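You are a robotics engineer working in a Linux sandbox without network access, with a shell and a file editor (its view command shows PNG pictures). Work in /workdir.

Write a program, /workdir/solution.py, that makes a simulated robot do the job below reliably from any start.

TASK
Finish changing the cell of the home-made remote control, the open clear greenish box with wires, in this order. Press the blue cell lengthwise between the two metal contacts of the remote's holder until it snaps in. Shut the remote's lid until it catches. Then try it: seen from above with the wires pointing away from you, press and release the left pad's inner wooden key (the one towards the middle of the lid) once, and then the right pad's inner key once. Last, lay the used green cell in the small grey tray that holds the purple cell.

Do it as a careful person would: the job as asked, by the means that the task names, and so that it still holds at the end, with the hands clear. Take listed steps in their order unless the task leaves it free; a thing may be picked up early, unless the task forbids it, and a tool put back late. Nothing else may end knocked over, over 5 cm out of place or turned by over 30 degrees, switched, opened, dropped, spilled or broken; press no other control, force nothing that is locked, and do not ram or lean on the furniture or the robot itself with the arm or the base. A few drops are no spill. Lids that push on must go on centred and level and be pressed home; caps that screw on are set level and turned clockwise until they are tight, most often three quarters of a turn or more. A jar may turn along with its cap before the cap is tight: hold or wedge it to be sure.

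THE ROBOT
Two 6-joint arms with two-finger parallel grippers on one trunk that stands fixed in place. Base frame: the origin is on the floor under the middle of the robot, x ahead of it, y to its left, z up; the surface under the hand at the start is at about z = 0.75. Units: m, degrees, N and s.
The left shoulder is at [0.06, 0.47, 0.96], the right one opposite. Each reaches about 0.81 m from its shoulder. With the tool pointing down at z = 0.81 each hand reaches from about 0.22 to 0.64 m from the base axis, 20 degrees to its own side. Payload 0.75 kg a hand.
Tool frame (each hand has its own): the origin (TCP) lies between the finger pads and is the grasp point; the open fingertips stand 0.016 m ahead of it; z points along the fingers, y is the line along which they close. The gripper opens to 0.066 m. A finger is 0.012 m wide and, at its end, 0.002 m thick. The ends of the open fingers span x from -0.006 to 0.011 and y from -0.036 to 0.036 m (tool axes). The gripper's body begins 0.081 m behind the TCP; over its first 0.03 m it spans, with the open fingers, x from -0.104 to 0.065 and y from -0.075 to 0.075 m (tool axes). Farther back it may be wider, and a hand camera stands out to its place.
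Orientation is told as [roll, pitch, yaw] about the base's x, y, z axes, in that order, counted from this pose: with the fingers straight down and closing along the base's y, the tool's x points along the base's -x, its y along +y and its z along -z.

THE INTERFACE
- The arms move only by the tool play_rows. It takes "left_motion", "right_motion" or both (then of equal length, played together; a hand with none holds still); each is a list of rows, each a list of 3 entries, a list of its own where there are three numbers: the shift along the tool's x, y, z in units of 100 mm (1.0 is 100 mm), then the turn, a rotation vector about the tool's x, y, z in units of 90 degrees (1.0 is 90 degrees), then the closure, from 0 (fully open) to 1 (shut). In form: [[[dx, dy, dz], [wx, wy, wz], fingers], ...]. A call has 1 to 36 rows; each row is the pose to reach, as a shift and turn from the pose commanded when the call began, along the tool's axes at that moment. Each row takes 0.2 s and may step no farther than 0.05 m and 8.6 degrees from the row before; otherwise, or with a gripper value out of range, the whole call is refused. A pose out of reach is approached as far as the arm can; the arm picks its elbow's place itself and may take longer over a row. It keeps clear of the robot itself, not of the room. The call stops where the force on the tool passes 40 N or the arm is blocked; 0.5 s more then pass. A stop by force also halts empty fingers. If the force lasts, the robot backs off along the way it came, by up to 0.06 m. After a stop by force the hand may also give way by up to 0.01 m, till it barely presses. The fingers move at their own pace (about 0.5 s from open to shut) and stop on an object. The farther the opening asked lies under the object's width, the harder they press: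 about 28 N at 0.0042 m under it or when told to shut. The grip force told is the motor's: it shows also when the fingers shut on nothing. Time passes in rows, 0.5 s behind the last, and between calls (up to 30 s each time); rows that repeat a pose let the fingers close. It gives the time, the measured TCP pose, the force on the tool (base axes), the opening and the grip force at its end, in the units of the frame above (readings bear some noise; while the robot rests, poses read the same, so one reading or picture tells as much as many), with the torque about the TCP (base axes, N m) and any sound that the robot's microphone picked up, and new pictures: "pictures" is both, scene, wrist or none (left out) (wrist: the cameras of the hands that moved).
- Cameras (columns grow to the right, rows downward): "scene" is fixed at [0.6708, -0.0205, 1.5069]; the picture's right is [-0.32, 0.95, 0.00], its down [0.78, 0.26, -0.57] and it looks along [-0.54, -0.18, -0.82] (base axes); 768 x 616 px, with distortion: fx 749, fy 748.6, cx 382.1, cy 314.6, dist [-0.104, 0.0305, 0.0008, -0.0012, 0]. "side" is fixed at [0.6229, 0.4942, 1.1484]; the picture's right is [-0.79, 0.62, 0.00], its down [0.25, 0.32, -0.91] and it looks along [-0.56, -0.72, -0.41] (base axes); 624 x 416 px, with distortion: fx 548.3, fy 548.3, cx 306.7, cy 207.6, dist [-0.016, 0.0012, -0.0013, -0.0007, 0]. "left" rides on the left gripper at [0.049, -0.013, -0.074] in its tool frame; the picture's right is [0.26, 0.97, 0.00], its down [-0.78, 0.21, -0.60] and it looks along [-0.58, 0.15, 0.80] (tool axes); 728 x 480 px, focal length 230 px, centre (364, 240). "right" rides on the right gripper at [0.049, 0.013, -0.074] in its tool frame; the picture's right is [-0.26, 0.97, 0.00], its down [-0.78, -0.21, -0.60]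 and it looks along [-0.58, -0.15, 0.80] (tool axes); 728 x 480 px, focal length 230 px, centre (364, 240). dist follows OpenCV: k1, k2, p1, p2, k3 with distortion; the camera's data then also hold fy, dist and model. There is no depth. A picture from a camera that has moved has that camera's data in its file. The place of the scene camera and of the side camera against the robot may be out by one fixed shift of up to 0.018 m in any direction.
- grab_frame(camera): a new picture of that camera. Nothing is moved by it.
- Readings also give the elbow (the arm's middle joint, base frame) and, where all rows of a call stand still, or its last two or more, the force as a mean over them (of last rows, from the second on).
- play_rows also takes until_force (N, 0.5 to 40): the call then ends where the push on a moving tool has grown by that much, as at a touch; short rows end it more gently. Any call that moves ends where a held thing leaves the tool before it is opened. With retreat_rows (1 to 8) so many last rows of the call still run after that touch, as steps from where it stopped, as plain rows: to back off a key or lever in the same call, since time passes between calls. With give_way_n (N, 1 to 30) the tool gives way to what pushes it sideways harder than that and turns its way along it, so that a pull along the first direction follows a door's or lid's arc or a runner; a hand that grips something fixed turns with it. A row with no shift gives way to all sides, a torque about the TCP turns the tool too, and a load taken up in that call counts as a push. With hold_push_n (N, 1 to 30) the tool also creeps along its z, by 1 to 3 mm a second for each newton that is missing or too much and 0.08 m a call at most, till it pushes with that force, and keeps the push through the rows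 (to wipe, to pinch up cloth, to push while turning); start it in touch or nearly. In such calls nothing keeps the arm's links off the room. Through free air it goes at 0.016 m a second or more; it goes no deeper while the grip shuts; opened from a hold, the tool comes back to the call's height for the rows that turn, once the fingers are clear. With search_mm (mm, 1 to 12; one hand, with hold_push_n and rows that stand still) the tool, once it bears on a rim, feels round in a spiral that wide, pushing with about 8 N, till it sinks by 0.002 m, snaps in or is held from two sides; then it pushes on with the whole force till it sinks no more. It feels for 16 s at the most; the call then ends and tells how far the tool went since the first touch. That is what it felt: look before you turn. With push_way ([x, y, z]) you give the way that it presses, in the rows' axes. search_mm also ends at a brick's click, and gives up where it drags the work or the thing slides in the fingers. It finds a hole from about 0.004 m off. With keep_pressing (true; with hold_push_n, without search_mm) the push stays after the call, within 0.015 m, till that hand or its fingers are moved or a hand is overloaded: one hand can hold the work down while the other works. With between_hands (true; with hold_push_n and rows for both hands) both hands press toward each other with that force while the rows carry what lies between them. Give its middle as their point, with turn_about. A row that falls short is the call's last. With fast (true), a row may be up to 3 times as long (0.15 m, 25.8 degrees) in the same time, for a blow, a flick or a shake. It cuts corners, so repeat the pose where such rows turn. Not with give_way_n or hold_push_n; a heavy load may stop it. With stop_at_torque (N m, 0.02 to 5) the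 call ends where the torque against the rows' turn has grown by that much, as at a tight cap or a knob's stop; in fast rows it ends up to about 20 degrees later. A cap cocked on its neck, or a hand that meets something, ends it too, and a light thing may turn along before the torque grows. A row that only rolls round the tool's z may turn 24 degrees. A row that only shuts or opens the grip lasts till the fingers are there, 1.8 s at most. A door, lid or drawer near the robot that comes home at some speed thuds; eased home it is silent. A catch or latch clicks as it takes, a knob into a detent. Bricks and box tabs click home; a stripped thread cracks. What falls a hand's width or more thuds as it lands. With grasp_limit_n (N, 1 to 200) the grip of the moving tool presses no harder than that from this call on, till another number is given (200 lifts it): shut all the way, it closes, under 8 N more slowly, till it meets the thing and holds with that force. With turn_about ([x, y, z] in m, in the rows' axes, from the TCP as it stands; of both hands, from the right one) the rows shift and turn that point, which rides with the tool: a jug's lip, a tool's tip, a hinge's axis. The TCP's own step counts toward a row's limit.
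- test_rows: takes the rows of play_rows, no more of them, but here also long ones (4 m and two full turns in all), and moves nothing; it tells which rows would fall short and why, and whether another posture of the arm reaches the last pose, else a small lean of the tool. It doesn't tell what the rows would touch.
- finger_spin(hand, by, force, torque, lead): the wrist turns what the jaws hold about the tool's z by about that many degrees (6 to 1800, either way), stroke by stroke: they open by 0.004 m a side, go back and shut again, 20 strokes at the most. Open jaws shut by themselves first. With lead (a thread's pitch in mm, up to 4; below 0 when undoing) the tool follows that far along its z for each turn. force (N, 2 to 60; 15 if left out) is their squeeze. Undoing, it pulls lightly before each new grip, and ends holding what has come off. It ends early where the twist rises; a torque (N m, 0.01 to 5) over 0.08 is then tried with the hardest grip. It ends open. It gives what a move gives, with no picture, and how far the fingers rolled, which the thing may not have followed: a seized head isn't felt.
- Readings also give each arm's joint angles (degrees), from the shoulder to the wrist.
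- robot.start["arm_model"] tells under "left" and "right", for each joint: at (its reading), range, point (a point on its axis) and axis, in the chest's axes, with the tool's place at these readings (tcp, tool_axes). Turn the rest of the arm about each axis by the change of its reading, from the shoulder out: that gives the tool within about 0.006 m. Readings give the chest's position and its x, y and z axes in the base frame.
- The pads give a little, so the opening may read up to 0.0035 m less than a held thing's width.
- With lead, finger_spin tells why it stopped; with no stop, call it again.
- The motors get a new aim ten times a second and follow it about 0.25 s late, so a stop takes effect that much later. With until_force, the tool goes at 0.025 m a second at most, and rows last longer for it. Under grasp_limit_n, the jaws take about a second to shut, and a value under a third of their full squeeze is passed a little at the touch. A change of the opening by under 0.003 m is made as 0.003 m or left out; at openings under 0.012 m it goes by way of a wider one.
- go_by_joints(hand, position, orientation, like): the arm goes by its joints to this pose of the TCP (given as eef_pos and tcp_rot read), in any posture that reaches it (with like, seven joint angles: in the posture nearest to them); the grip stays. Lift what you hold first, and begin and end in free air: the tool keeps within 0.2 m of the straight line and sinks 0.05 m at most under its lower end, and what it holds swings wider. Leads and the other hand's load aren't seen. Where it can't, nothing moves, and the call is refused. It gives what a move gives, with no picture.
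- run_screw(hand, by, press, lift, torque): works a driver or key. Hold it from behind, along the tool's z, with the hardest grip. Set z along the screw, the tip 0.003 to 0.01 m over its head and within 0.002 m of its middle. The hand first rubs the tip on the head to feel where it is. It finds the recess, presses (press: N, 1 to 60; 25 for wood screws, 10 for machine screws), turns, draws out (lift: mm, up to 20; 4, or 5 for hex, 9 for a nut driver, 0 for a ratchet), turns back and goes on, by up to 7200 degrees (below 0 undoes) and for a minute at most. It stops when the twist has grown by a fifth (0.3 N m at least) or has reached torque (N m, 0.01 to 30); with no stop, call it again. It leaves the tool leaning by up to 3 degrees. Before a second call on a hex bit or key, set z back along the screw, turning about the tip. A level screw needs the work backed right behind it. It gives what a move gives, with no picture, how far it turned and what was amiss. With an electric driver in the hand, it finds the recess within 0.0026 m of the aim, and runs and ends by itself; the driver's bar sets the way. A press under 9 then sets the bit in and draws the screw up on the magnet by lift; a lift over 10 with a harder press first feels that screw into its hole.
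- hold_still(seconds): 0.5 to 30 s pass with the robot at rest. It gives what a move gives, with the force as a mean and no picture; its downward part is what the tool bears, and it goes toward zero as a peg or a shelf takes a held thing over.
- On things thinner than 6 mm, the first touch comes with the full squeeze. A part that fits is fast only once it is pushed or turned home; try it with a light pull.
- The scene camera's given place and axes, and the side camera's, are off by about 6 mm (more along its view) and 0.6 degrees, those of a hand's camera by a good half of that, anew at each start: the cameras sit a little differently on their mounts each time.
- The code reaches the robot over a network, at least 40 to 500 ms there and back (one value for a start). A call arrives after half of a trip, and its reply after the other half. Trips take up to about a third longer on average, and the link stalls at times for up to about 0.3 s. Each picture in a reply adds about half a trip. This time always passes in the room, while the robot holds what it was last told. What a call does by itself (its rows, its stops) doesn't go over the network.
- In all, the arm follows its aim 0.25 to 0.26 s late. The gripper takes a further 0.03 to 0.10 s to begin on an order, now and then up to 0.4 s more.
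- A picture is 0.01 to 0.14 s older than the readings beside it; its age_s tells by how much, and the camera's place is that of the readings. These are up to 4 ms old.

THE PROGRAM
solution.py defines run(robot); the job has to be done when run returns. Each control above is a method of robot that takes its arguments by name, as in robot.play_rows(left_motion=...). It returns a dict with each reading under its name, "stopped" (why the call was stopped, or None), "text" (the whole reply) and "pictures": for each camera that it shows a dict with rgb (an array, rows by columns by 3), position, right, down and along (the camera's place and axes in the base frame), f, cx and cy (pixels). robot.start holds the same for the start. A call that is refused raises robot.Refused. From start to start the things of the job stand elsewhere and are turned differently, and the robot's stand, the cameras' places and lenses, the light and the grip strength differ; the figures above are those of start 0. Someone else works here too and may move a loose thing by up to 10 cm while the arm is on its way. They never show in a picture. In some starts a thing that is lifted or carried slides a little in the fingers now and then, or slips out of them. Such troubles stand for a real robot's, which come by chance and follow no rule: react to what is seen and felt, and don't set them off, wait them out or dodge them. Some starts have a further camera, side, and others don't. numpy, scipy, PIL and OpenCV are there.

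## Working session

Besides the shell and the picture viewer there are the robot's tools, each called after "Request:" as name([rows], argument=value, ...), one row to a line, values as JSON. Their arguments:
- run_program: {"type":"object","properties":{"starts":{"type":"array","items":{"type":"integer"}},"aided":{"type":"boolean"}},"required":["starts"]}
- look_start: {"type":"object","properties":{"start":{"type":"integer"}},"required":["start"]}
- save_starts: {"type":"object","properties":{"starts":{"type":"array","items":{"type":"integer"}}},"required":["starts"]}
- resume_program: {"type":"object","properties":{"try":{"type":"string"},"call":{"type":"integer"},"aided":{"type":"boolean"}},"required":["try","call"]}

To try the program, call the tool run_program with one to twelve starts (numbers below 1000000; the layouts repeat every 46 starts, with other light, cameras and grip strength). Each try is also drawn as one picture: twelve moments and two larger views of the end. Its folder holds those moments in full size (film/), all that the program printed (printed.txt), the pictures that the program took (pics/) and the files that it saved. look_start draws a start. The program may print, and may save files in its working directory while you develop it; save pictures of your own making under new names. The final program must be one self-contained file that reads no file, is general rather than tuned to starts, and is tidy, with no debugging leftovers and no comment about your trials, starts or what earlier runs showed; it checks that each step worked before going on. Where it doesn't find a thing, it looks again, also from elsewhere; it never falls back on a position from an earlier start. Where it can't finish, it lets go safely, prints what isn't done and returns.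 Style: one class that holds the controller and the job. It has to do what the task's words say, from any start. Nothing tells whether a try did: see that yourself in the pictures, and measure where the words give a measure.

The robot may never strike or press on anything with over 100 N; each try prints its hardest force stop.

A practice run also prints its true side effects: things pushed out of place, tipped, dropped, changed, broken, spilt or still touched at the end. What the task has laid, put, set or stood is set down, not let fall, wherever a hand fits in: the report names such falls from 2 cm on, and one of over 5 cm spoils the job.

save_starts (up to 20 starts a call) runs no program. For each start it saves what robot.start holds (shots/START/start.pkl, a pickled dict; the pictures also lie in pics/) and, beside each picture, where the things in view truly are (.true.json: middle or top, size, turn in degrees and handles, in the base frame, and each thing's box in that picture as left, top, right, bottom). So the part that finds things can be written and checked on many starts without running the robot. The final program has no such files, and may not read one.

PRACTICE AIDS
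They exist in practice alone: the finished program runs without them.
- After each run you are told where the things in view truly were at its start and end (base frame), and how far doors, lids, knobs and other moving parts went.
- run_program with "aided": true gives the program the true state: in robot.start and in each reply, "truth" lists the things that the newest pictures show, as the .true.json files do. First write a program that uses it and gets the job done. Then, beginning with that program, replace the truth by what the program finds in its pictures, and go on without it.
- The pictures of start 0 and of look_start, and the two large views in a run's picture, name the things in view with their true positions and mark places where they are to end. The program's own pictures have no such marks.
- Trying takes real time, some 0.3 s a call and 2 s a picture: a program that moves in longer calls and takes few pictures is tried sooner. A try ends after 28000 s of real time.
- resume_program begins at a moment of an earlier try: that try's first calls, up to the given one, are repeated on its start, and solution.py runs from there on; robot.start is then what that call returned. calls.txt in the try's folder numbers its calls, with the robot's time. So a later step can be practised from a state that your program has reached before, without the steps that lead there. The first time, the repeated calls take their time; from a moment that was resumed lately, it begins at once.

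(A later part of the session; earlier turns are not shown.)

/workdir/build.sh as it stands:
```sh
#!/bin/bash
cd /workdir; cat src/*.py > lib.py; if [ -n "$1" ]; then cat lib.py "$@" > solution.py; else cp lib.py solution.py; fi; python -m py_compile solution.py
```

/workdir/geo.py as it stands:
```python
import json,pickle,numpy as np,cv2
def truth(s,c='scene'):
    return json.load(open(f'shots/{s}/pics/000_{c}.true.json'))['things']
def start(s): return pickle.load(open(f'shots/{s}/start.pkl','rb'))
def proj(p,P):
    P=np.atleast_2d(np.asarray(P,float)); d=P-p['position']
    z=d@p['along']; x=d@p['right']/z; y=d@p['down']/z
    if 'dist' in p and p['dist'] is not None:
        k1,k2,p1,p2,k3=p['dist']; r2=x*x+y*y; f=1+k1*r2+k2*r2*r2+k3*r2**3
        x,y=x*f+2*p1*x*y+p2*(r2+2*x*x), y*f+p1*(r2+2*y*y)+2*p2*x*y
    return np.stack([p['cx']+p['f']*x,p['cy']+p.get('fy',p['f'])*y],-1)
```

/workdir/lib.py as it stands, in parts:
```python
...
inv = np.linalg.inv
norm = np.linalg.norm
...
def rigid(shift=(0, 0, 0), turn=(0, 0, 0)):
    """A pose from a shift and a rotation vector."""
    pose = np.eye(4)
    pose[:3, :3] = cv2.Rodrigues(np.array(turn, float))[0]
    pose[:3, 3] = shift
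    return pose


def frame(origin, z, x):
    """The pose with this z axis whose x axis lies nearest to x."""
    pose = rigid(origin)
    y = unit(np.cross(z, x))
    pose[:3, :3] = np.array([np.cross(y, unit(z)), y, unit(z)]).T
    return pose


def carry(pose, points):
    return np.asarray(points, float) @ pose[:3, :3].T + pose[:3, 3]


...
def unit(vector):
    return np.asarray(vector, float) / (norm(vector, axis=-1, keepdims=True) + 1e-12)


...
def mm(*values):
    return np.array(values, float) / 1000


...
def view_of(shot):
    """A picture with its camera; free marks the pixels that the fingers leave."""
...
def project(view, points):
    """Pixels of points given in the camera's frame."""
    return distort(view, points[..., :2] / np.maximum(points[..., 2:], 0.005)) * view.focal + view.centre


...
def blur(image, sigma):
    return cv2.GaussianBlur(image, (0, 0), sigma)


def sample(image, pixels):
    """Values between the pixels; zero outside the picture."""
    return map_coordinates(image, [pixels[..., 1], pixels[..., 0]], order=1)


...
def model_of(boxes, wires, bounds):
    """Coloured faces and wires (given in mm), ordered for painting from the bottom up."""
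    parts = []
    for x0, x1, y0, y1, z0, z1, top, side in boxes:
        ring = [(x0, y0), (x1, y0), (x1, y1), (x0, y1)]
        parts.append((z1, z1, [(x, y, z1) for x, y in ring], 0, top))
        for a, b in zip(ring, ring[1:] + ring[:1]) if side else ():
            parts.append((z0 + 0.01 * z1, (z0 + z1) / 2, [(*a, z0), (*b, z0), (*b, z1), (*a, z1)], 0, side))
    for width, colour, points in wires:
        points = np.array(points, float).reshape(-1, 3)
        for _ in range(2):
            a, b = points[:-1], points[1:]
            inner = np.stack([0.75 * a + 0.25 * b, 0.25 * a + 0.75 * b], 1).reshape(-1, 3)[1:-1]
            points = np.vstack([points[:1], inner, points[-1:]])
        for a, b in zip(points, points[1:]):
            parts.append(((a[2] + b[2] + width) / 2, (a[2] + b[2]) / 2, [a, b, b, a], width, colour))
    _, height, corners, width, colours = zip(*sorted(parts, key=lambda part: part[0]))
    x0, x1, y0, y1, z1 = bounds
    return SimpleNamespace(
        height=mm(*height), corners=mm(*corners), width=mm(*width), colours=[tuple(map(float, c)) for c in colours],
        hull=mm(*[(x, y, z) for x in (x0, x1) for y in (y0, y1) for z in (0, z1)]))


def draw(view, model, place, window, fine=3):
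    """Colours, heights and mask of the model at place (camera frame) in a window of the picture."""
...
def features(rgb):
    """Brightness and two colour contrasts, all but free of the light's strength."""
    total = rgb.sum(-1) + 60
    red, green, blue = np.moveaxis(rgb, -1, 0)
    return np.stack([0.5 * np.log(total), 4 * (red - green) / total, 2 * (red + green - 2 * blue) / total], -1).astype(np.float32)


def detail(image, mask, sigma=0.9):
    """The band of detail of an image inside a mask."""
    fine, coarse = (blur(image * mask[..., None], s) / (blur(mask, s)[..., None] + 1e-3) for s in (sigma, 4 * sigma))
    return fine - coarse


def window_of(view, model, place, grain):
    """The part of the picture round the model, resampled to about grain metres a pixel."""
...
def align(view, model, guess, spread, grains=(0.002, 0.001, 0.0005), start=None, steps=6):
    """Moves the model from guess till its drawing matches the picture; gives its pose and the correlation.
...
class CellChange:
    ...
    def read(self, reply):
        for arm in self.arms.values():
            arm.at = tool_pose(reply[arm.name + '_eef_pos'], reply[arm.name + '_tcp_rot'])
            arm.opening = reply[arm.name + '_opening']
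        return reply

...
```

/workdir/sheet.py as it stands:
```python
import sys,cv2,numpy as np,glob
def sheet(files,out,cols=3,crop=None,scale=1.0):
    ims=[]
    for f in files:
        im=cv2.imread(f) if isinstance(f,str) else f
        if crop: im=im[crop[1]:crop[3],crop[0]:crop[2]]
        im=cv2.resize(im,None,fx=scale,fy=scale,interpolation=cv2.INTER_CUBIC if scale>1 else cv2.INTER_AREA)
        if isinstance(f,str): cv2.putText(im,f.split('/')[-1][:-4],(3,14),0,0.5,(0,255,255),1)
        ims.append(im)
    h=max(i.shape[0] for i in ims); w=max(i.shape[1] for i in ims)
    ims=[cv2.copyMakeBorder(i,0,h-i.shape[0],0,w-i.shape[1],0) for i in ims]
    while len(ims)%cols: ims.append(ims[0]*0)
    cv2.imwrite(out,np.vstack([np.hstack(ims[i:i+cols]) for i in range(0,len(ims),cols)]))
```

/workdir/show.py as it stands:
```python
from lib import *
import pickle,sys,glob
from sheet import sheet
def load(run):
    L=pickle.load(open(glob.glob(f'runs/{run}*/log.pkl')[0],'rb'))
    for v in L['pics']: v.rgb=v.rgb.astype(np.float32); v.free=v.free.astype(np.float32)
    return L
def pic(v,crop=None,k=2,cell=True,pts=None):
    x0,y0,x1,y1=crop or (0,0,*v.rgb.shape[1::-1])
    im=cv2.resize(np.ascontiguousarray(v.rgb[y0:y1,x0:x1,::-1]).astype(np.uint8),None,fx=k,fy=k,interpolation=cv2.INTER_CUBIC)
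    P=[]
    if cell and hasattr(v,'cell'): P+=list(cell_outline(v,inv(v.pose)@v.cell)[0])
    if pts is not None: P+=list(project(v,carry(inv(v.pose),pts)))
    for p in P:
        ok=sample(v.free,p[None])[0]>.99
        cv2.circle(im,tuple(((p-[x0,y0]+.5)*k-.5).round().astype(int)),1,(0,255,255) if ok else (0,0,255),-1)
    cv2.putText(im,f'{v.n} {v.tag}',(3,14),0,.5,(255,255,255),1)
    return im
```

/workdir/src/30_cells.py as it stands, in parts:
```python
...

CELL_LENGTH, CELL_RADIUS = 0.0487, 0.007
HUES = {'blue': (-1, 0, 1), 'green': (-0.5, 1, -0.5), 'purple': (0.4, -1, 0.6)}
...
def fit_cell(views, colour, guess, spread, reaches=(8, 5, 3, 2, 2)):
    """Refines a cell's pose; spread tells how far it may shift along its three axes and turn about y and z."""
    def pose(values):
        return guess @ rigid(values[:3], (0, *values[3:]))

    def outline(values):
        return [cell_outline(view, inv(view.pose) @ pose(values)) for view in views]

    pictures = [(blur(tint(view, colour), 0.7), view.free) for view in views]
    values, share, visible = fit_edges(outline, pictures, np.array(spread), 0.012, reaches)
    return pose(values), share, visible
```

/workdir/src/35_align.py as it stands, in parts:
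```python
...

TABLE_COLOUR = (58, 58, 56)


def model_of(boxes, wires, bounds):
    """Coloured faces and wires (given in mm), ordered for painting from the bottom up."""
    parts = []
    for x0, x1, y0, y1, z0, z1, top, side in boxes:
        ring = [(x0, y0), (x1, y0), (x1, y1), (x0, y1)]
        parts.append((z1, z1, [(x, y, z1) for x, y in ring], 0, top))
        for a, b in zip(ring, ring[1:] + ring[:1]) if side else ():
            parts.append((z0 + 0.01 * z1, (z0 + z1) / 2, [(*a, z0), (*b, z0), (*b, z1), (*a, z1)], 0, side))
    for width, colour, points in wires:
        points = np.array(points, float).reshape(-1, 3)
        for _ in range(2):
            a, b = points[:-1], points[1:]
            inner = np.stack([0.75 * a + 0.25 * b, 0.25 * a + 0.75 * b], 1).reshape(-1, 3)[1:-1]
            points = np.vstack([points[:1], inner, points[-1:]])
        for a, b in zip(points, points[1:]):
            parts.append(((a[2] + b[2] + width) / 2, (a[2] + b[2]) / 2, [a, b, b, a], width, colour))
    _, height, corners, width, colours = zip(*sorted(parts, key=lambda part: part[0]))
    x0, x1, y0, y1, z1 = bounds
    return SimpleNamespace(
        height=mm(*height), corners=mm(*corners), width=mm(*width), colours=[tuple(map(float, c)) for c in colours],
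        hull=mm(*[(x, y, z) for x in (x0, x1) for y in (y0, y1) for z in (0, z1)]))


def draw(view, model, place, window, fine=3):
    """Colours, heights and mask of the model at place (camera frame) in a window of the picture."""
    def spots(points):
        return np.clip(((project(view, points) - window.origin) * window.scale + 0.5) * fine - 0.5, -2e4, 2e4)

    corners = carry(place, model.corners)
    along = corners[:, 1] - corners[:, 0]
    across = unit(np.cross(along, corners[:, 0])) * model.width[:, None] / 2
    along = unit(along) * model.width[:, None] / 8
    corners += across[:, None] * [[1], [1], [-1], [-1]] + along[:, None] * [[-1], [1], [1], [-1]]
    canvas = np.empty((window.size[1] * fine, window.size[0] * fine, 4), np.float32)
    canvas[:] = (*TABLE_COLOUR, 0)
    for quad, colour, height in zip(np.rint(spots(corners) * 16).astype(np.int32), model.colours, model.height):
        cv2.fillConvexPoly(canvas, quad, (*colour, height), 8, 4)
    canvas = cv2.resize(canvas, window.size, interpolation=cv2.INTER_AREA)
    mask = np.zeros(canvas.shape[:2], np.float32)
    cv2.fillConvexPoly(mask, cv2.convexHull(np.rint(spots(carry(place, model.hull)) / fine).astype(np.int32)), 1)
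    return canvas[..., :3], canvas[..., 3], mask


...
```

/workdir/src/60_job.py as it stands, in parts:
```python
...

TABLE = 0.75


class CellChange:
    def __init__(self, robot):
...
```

```bash
cd /workdir; sed -i 's/CELL_LENGTH, CELL_RADIUS = 0.0487, 0.007/CELL_LENGTH, CELL_RADIUS = 0.0476, 0.00655/' src/30_cells.py
python - <<'E'
s=open('src/35_align.py').read()
s=s.replace("""            parts.append(((a[2] + b[2] + width) / 2, (a[2] + b[2]) / 2, [a, b, b, a], width, colour))
""","""            height = (a[2] + b[2]) / 2
            parts.append((height + width / 2, height, [a, b, b, a], width, colour))
            if width > 1.9:
                parts.append((height - width / 2, height, [a, b, b, a], 1.5 * width, np.multiply(colour, 0.45)))
""")
open('src/35_align.py','w').write(s)
E
./build.sh
cat > refine.py <<'E'
import os; os.environ['OMP_NUM_THREADS']='1'
from lib import *
import pickle,glob,geo,m0,copy,time,multiprocessing as mp
cv2.setNumThreads(1)
COL={k:list(v) for k,v in m0.COL.items()}; COL['BAND']=[105,115,95]
BOX=[list(b) for b in m0.BOX]; WIRE=[[w[0],w[1],list(w[2])] for w in m0.WIRE]
for b in BOX[2:6]: b[6]='BAND'
for w in WIRE:
    if w[0]>1.9 and w[1]!='DARK': w[0]=max(2.0,w[0]*.8)
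    if w[1]=='DARK' and w[0]>3: w[0]=3.0
def rim(i): x0,x1,y0,y1=-49.8+i,48.3-i,-37.3+i,33-i; c=4; return [0,y0,14.1,x1-c,y0,14.1,x1,y0,14.1,x1,y0+c,14.1,x1,y1-c,14.1,x1,y1,14.1,x1-c,y1,14.1,x0+c,y1,14.1,x0,y1,14.1,x0,y1-c,14.1,x0,y0+c,14.1,x0,y0,14.1,x0+c,y0,14.1,0,y0,14.1]
RIMS=[[0.8,0.0,14.1],[0.8,1.8,14.1]]
def build(S):
    COL,BOX,WIRE,RIMS=S
    rims=[(w,COL['RIM'],[v if k%3<2 else z for k,v in enumerate(rim(i))]) for w,i,z in RIMS]
    return model_of([b[:6]+[COL[b[6]],COL.get(b[7])] for b in BOX],[(w[0],COL[w[1]],w[2]) for w in WIRE]+rims,(-51,49.5,-40,35,14))
S=[COL,BOX,WIRE,RIMS]
P=[((0,k,i),5.) for k in COL for i in range(3)]
for n,b in enumerate(BOX):
    for i in range(6):
        if i==4 or (n in(2,3,4,5) and i==5): continue
        P.append(((1,n,i),.3 if i<4 else .5))
for n,w in enumerate(WIRE):
    P.append(((2,n,0),.15)); P+=[((2,n,2,i),.4 if i%3<2 else .6) for i in range(len(w[2]))]
P+=[((3,n,i),.15) for n in range(2) for i in range(3)]
def bump(S,path,d):
    for k in path[:-1]: S=S[k]
    S[path[-1]]+=d
V=[]
import vis
for v0,T,r,tool,mount in pickle.load(open('views.pkl','rb')):
    v=SimpleNamespace(**v0.__dict__); v.remote=v.pose@T; V.append(v)
V=V[::2]
def prep(M):
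    for v in V:
        v.remote,v.score=align(v,M,v.remote,[.004]*3+[.03]*3,(0.001,0.0006))
        v.place=inv(v.pose)@v.remote; v.win=window_of(v,M,v.place,0.0006); v.mask=draw(v,M,v.place,v.win)[2]*v.win.free
        v.seen=detail(features(v.win.rgb),v.mask)[v.mask>0]
def score(S):
    M=build(S); t=0
    for v in V:
        made=detail(features(blur(draw(v,M,v.place,v.win)[0],.6)),v.mask)[v.mask>0]; made*=np.sqrt((v.seen**2).sum(0)/(made**2).sum(0)).clip(.4,1.5)
        t+=(made*v.seen).sum()/norm(made)/norm(v.seen)
    return t/len(V)
def probe(k):
    path,d=P[k]; out=[]
    for sg in (1,-1):
        T=copy.deepcopy(S); bump(T,path,sg*d); out.append(score(T))
    return out
if __name__=='__main__':
  for it in range(7):
    t=time.time(); prep(build(S)); s0=score(S)
    with mp.Pool(2) as pool: R=np.array(pool.map(probe,range(len(P)),8))
    g=(R[:,0]-R[:,1])/2; h=np.maximum(2*s0-R.sum(1),np.abs(g)*.7+2e-5); step=np.clip(g/h,-1.5,1.5)
    best=None
    for f in (1,.6,.3):
        T=copy.deepcopy(S)
        for (path,d),x in zip(P,step): bump(T,path,f*x*d)
        s=score(T)
        if best is None or s>best[0]: best=s,T,f
    S=best[1]; print(it,len(V),len(P),round(s0,4),round(best[0],4),best[2],round(time.time()-t),flush=True); pickle.dump(S,open('model.pkl','wb'))
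E
nohup python refine.py > refine.log 2>&1 &
python - <<'E'
import geo,numpy as np,json
seen={}
for s in range(40):
    T={}
    for c in ('scene','side','left','right'):
        for t in geo.truth(s,c):
            if 'foot_top_z' in t: T[t['name'],tuple(t['centre'])]=t
    rc=[t for t in T.values() if t['name']=='remote control'][0]
    for t in T.values():
        if t['foot_top_z'][1]>0.772 and t['name']!='remote control':
            d=np.linalg.norm(np.subtract(t['centre'],rc['centre'])[:2])
            if t['name'] not in seen or d<seen[t['name']][0]: seen[t['name']]=(round(d,3),s,t['centre'],t['size'],t['foot_top_z'][1])
for k,v in sorted(seen.items(),key=lambda kv:kv[1][0]): print(k,v)
E
```

```text
(no output)
```

```bash
cd /workdir; python - <<'E'
import geo,numpy as np,json
seen={}
for s in range(40):
    for c in ('scene','side','left','right'):
        for t in geo.truth(s,c):
            if 'foot_top_z' in t: seen.setdefault(t['name'],[]).append(t['centre'][:2]+[t['foot_top_z'][1]])
for k,v in seen.items(): v=np.array(v); print(k,v.min(0),v.max(0))
E
python - <<'E'
from show import *
import geo
ims=[]
for s in (7,9,22,31,3,12,35,30):
    rc=[t for t in geo.truth(s) if t['name']=='remote control'][0]; st=geo.start(s)
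    best=None
    for c in ('scene',):
        v=view_of(st['pictures'][c]); p=project(v,carry(inv(v.pose),np.array(rc['centre'])*[1,1,1]+[-.03,.01,0])).astype(int)
        im=cv2.copyMakeBorder(v.rgb[...,::-1].astype(np.uint8),200,200,200,200,0)[p[1]+80:p[1]+320,p[0]+60:p[0]+340]; im=cv2.resize(im,None,fx=1.4,fy=1.4,interpolation=cv2.INTER_CUBIC); cv2.putText(im,str(s),(3,14),0,.6,(0,255,255),1); ims.append(im)
sheet(ims,'v/a.png',4)
E
```

```text
remote control [ 0.34  -0.203  0.769] [0.603 0.149 0.809]
lithium cell [ 0.243 -0.22   0.764] [0.464 0.2   0.769]
wire snippet [ 0.41  -0.379  0.752] [ 0.41  -0.379  0.752]
spare motor [ 0.385 -0.46   0.765] [ 0.485 -0.41   0.765]
brass tip cleaner [ 0.525 -0.415  0.772] [ 0.525 -0.415  0.772]
cell tray [0.34  0.05  0.764] [0.44  0.2   0.764]
solder coil [ 0.44  -0.49   0.759] [ 0.44  -0.44   0.759]
craft stick offcut [0.425 0.252 0.752] [0.475 0.352 0.752]
craft stick [0.44  0.135 0.752] [0.554 0.339 0.752]
near gear motor [ 0.371 -0.258  0.76 ] [0.531 0.103 0.765]
near small motor [ 0.377 -0.238  0.766] [0.525 0.084 0.77 ]
far small motor [ 0.398 -0.255  0.766] [0.503 0.118 0.766]
far gear motor [ 0.348 -0.264  0.76 ] [0.543 0.08  0.76 ]
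```

View /workdir/v/a.png

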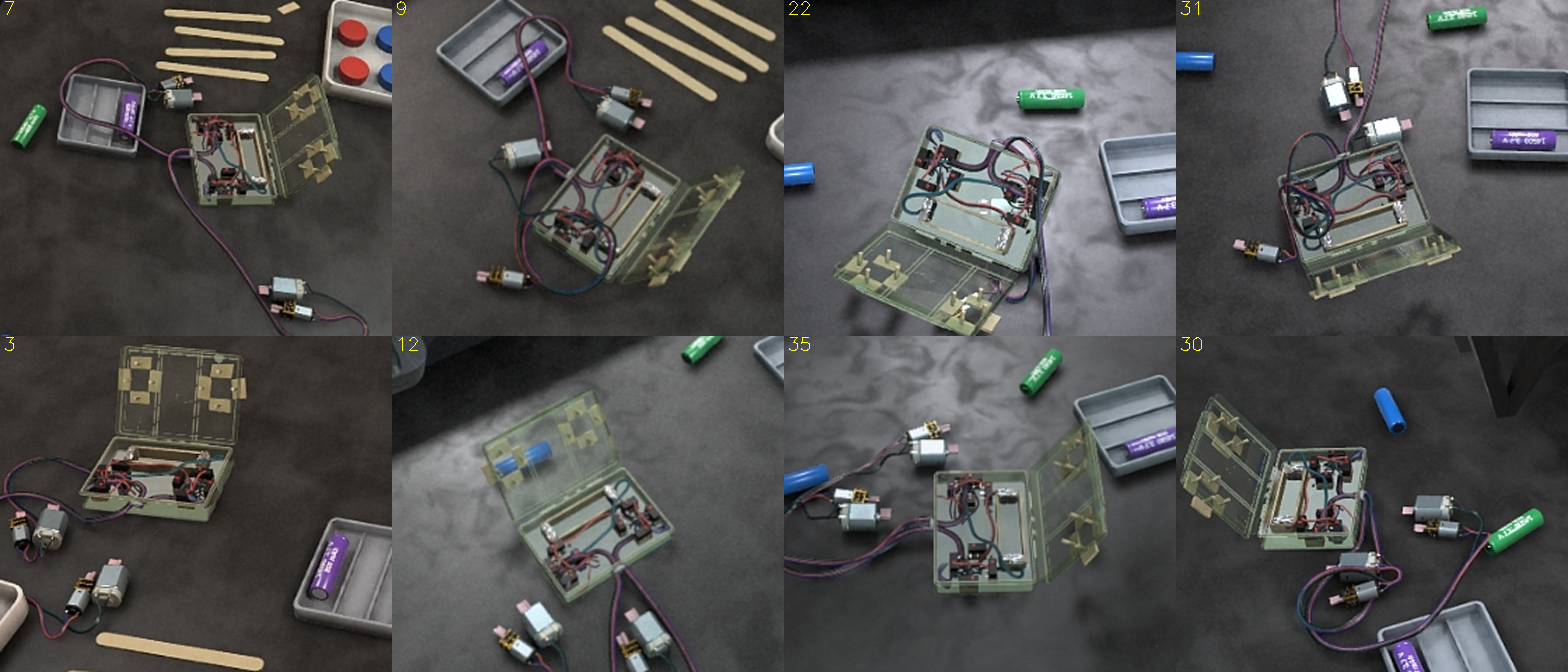

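```bash
cd /workdir; cat refine.log; python - <<'E'
import geo,pickle
from show import *
print(geo.start(0)['arm_model']['left']['range'], geo.start(0)['arm_model']['right']['range'])
print([t for t in geo.truth(22) if t['name']=='remote control'])
L=pickle.load(open('runs/005_start17/log.pkl','rb')); f=[e for e in L if e['tag']=='rc']
ims=[]
tr=[t for t in geo.truth(17) if t['name']=='cell tray' and 'centre' in t][0]
for i in (0,1,2,4):
    v=view_of(f[i]['shot']); p=project(v,carry(inv(v.pose),tr['centre'])).astype(int)
    im=cv2.copyMakeBorder(v.rgb[...,::-1].astype(np.uint8),200,200,200,200,0)[p[1]+90:p[1]+310,p[0]+90:p[0]+310]; ims.append(cv2.resize(im,None,fx=3,fy=3,interpolation=cv2.INTER_CUBIC))
sheet(ims[:2],'v/a.png',2)
E
```

```text
0 33 466 0.6886 0.7692 0.6 105
[[-175.0, 175.0], [-104.0, 70.0], [0.0, 0.0], [2.0, 178.0], [-175.0, 175.0], [-105.0, 126.0], [-175.0, 175.0]] [[-175.0, 175.0], [-104.0, 70.0], [0.0, 0.0], [2.0, 178.0], [-175.0, 175.0], [-105.0, 126.0], [-175.0, 175.0]]
[{'name': 'remote control', 'centre': [0.399, 0.014, 0.779], 'size': [0.099, 0.074, 0.019], 'yaw': 56.0, 'tilt': 32, 'foot_top_z': [0.75, 0.809], 'box': [323, 402, 445, 508]}]
```

View /workdir/v/a.png

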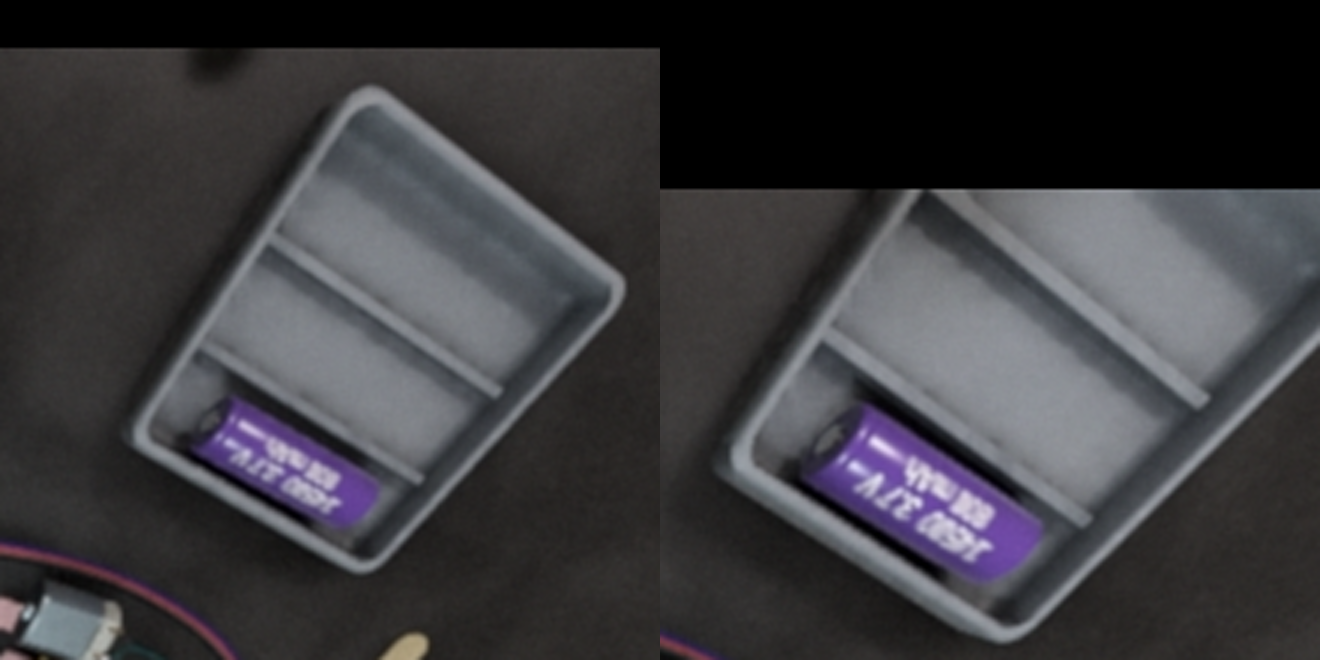

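```bash
cd /workdir; cat refine.log; python - <<'E'
s=open('src/35_align.py').read()
a=s.index('def model_of'); b=s.index('def draw')
s=s[:a]+'''def parts_of(boxes, wires):
    """The corners (m), widths (m) and colours of boxes and wires given in mm, from the bottom up."""
    parts = []
    for x0, x1, y0, y1, z0, z1, top, side in boxes:
        ring = [(x0, y0), (x1, y0), (x1, y1), (x0, y1)]
        parts.append((z1, [(x, y, z1) for x, y in ring], 0, top))
        for a, b in zip(ring, ring[1:] + ring[:1]) if side else ():
            parts.append((z0 + 0.01 * z1, [(*a, z0), (*b, z0), (*b, z1), (*a, z1)], 0, side))
    for width, colour, points in wires:
        points = np.array(points, float).reshape(-1, 3)
        for _ in range(2):
            a, b = points[:-1], points[1:]
            inner = np.stack([0.75 * a + 0.25 * b, 0.25 * a + 0.75 * b], 1).reshape(-1, 3)[1:-1]
            points = np.vstack([points[:1], inner, points[-1:]])
        for a, b in zip(points, points[1:]):
            parts.append(((a[2] + b[2] + width) / 2, [a, b, b, a], width, colour))
            if width > 1.9:
                parts.append(((a[2] + b[2] - width) / 2, [a, b, b, a], 1.5 * width, np.multiply(colour, 0.45)))
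    _, corners, widths, colours = zip(*sorted(parts, key=lambda part: part[0]))
    return mm(*corners), mm(*widths), np.array(colours, float)


def rim_of(x0, x1, y0, y1, z, corner=4):
    """The points of a wire round a rectangle."""
    ring = np.array([(x1, y0), (x1, y1), (x0, y1), (x0, y0)], float)
    points = [point + corner * unit(other - point) for k, point in enumerate(ring) for other in (ring[k - 1], point, ring[k - 3])]
    return [(x, y, z) for x, y in [((x0 + x1) / 2, y0), *points, ((x0 + x1) / 2, y0)]]


def box_corners(x0, x1, y0, y1, z0, z1):
    return mm(*[(x, y, z) for x in (x0, x1) for y in (y0, y1) for z in (z0, z1)])


def model_of(hull, *layers):
    """A model to paint layer over layer, and to compare inside the outline of hull."""
    corners, widths, colours = (np.concatenate(column) for column in zip(*layers))
    return SimpleNamespace(hull=hull, corners=corners, widths=widths, paints=np.c_[colours, corners[..., 2].mean(1)].tolist())


'''+s[b:]
s=s.replace("model.width[","model.widths[").replace("""    for quad, colour, height in zip(np.rint(spots(corners) * 16).astype(np.int32), model.colours, model.height):
        cv2.fillConvexPoly(canvas, quad, (*colour, height), 8, 4)""","""    for quad, paint in zip(np.rint(spots(corners) * 16).astype(np.int32), model.paints):
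        cv2.fillConvexPoly(canvas, quad, paint, 8, 4)""")
s+='''def candidates(view, model, count=4, grain=0.003):
    """Likely poses of a model that lies on the table: its top view is turned and laid over the flattened picture."""
    level = TABLE + 0.008
    xs, ys = np.arange(*WORK_AREA[0], grain), np.arange(*WORK_AREA[1], grain)
    points = carry(inv(view.pose), np.stack([*np.meshgrid(xs, ys, indexing='ij'), np.full((len(xs), len(ys)), level)], -1))
    pixels = project(view, points)
    free = (sample(view.free, pixels) > 0.99) & (points[..., 2] > 0.4 * norm(points, axis=-1))
    free = free.astype(np.float32)
    flat = features(cv2.remap(blur(view.rgb, 1.0), pixels.astype(np.float32), None, cv2.INTER_LINEAR))
    flat = detail(flat, free) * free[..., None]
    half = int(norm(model.hull[:, :2], axis=1).max() / grain)
    above = SimpleNamespace(focal=np.full(2, 1 / grain), centre=np.full(2, half), dist=None)
    window = SimpleNamespace(origin=0, scale=1, size=(2 * half + 1,) * 2)
    best, yaws = np.zeros(free.shape, np.float32), np.zeros(free.shape)
    for yaw in np.radians(np.arange(0, 360, 8)):
        rgb, _, mask = draw(above, model, inv(frame((0, 0, 1.008), (0, 0, -1), (0, 1, 0))) @ rigid(turn=(0, 0, yaw)), window)
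        top = detail(features(rgb), mask) * mask[..., None]
        match = sum(cv2.filter2D(flat[..., k], -1, top[..., k], borderType=cv2.BORDER_CONSTANT) for k in range(3)) / norm(top)
        energy = cv2.filter2D((flat ** 2).sum(-1), -1, mask, borderType=cv2.BORDER_CONSTANT)
        match /= np.sqrt(np.maximum(energy, 0) + 0.1 * norm(top) ** 2)
        yaws[match > best] = yaw
        best = np.maximum(best, match)
    peaks = np.argwhere((best == cv2.dilate(best, np.ones((7, 7)))) & (best > 0.1))
    peaks = sorted(peaks, key=lambda peak: -best[tuple(peak)])[:count]
    return [rigid((xs[i], ys[j], TABLE), (0, 0, yaws[i, j])) for i, j in peaks]


def search(view, model, guesses=()):
    """The model's best pose anywhere in the picture, and its correlation."""
    spread = [0.02] * 3 + [0.1] * 3
    rough = [align(view, model, guess, spread, (0.004, 0.002)) for guess in [*guesses, *candidates(view, model)]]
    found = [align(view, model, pose, spread, (0.002, 0.001)) for pose, _ in sorted(rough, key=lambda one: -one[1])[:2]]
    return max(found, key=lambda one: one[1], default=(None, 0.0))


'''
s=s.replace("TABLE_COLOUR = (58, 58, 56)","TABLE = 0.75\nTABLE_COLOUR = (58, 58, 56)\nWORK_AREA = ((0.17, 0.78), (-0.42, 0.42))")
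open('src/35_align.py','w').write(s)
s=open('src/60_job.py').read().replace("TABLE = 0.75\n\n\n","")
open('src/60_job.py','w').write(s)
E
sleep 420; cat refine.log
```

```text
0 33 466 0.6886 0.7692 0.6 105
0 33 466 0.6886 0.7692 0.6 105
1 33 466 0.7708 0.8123 0.6 138
2 33 466 0.8126 0.8291 0.6 135
3 33 466 0.83 0.8394 0.6 140
```

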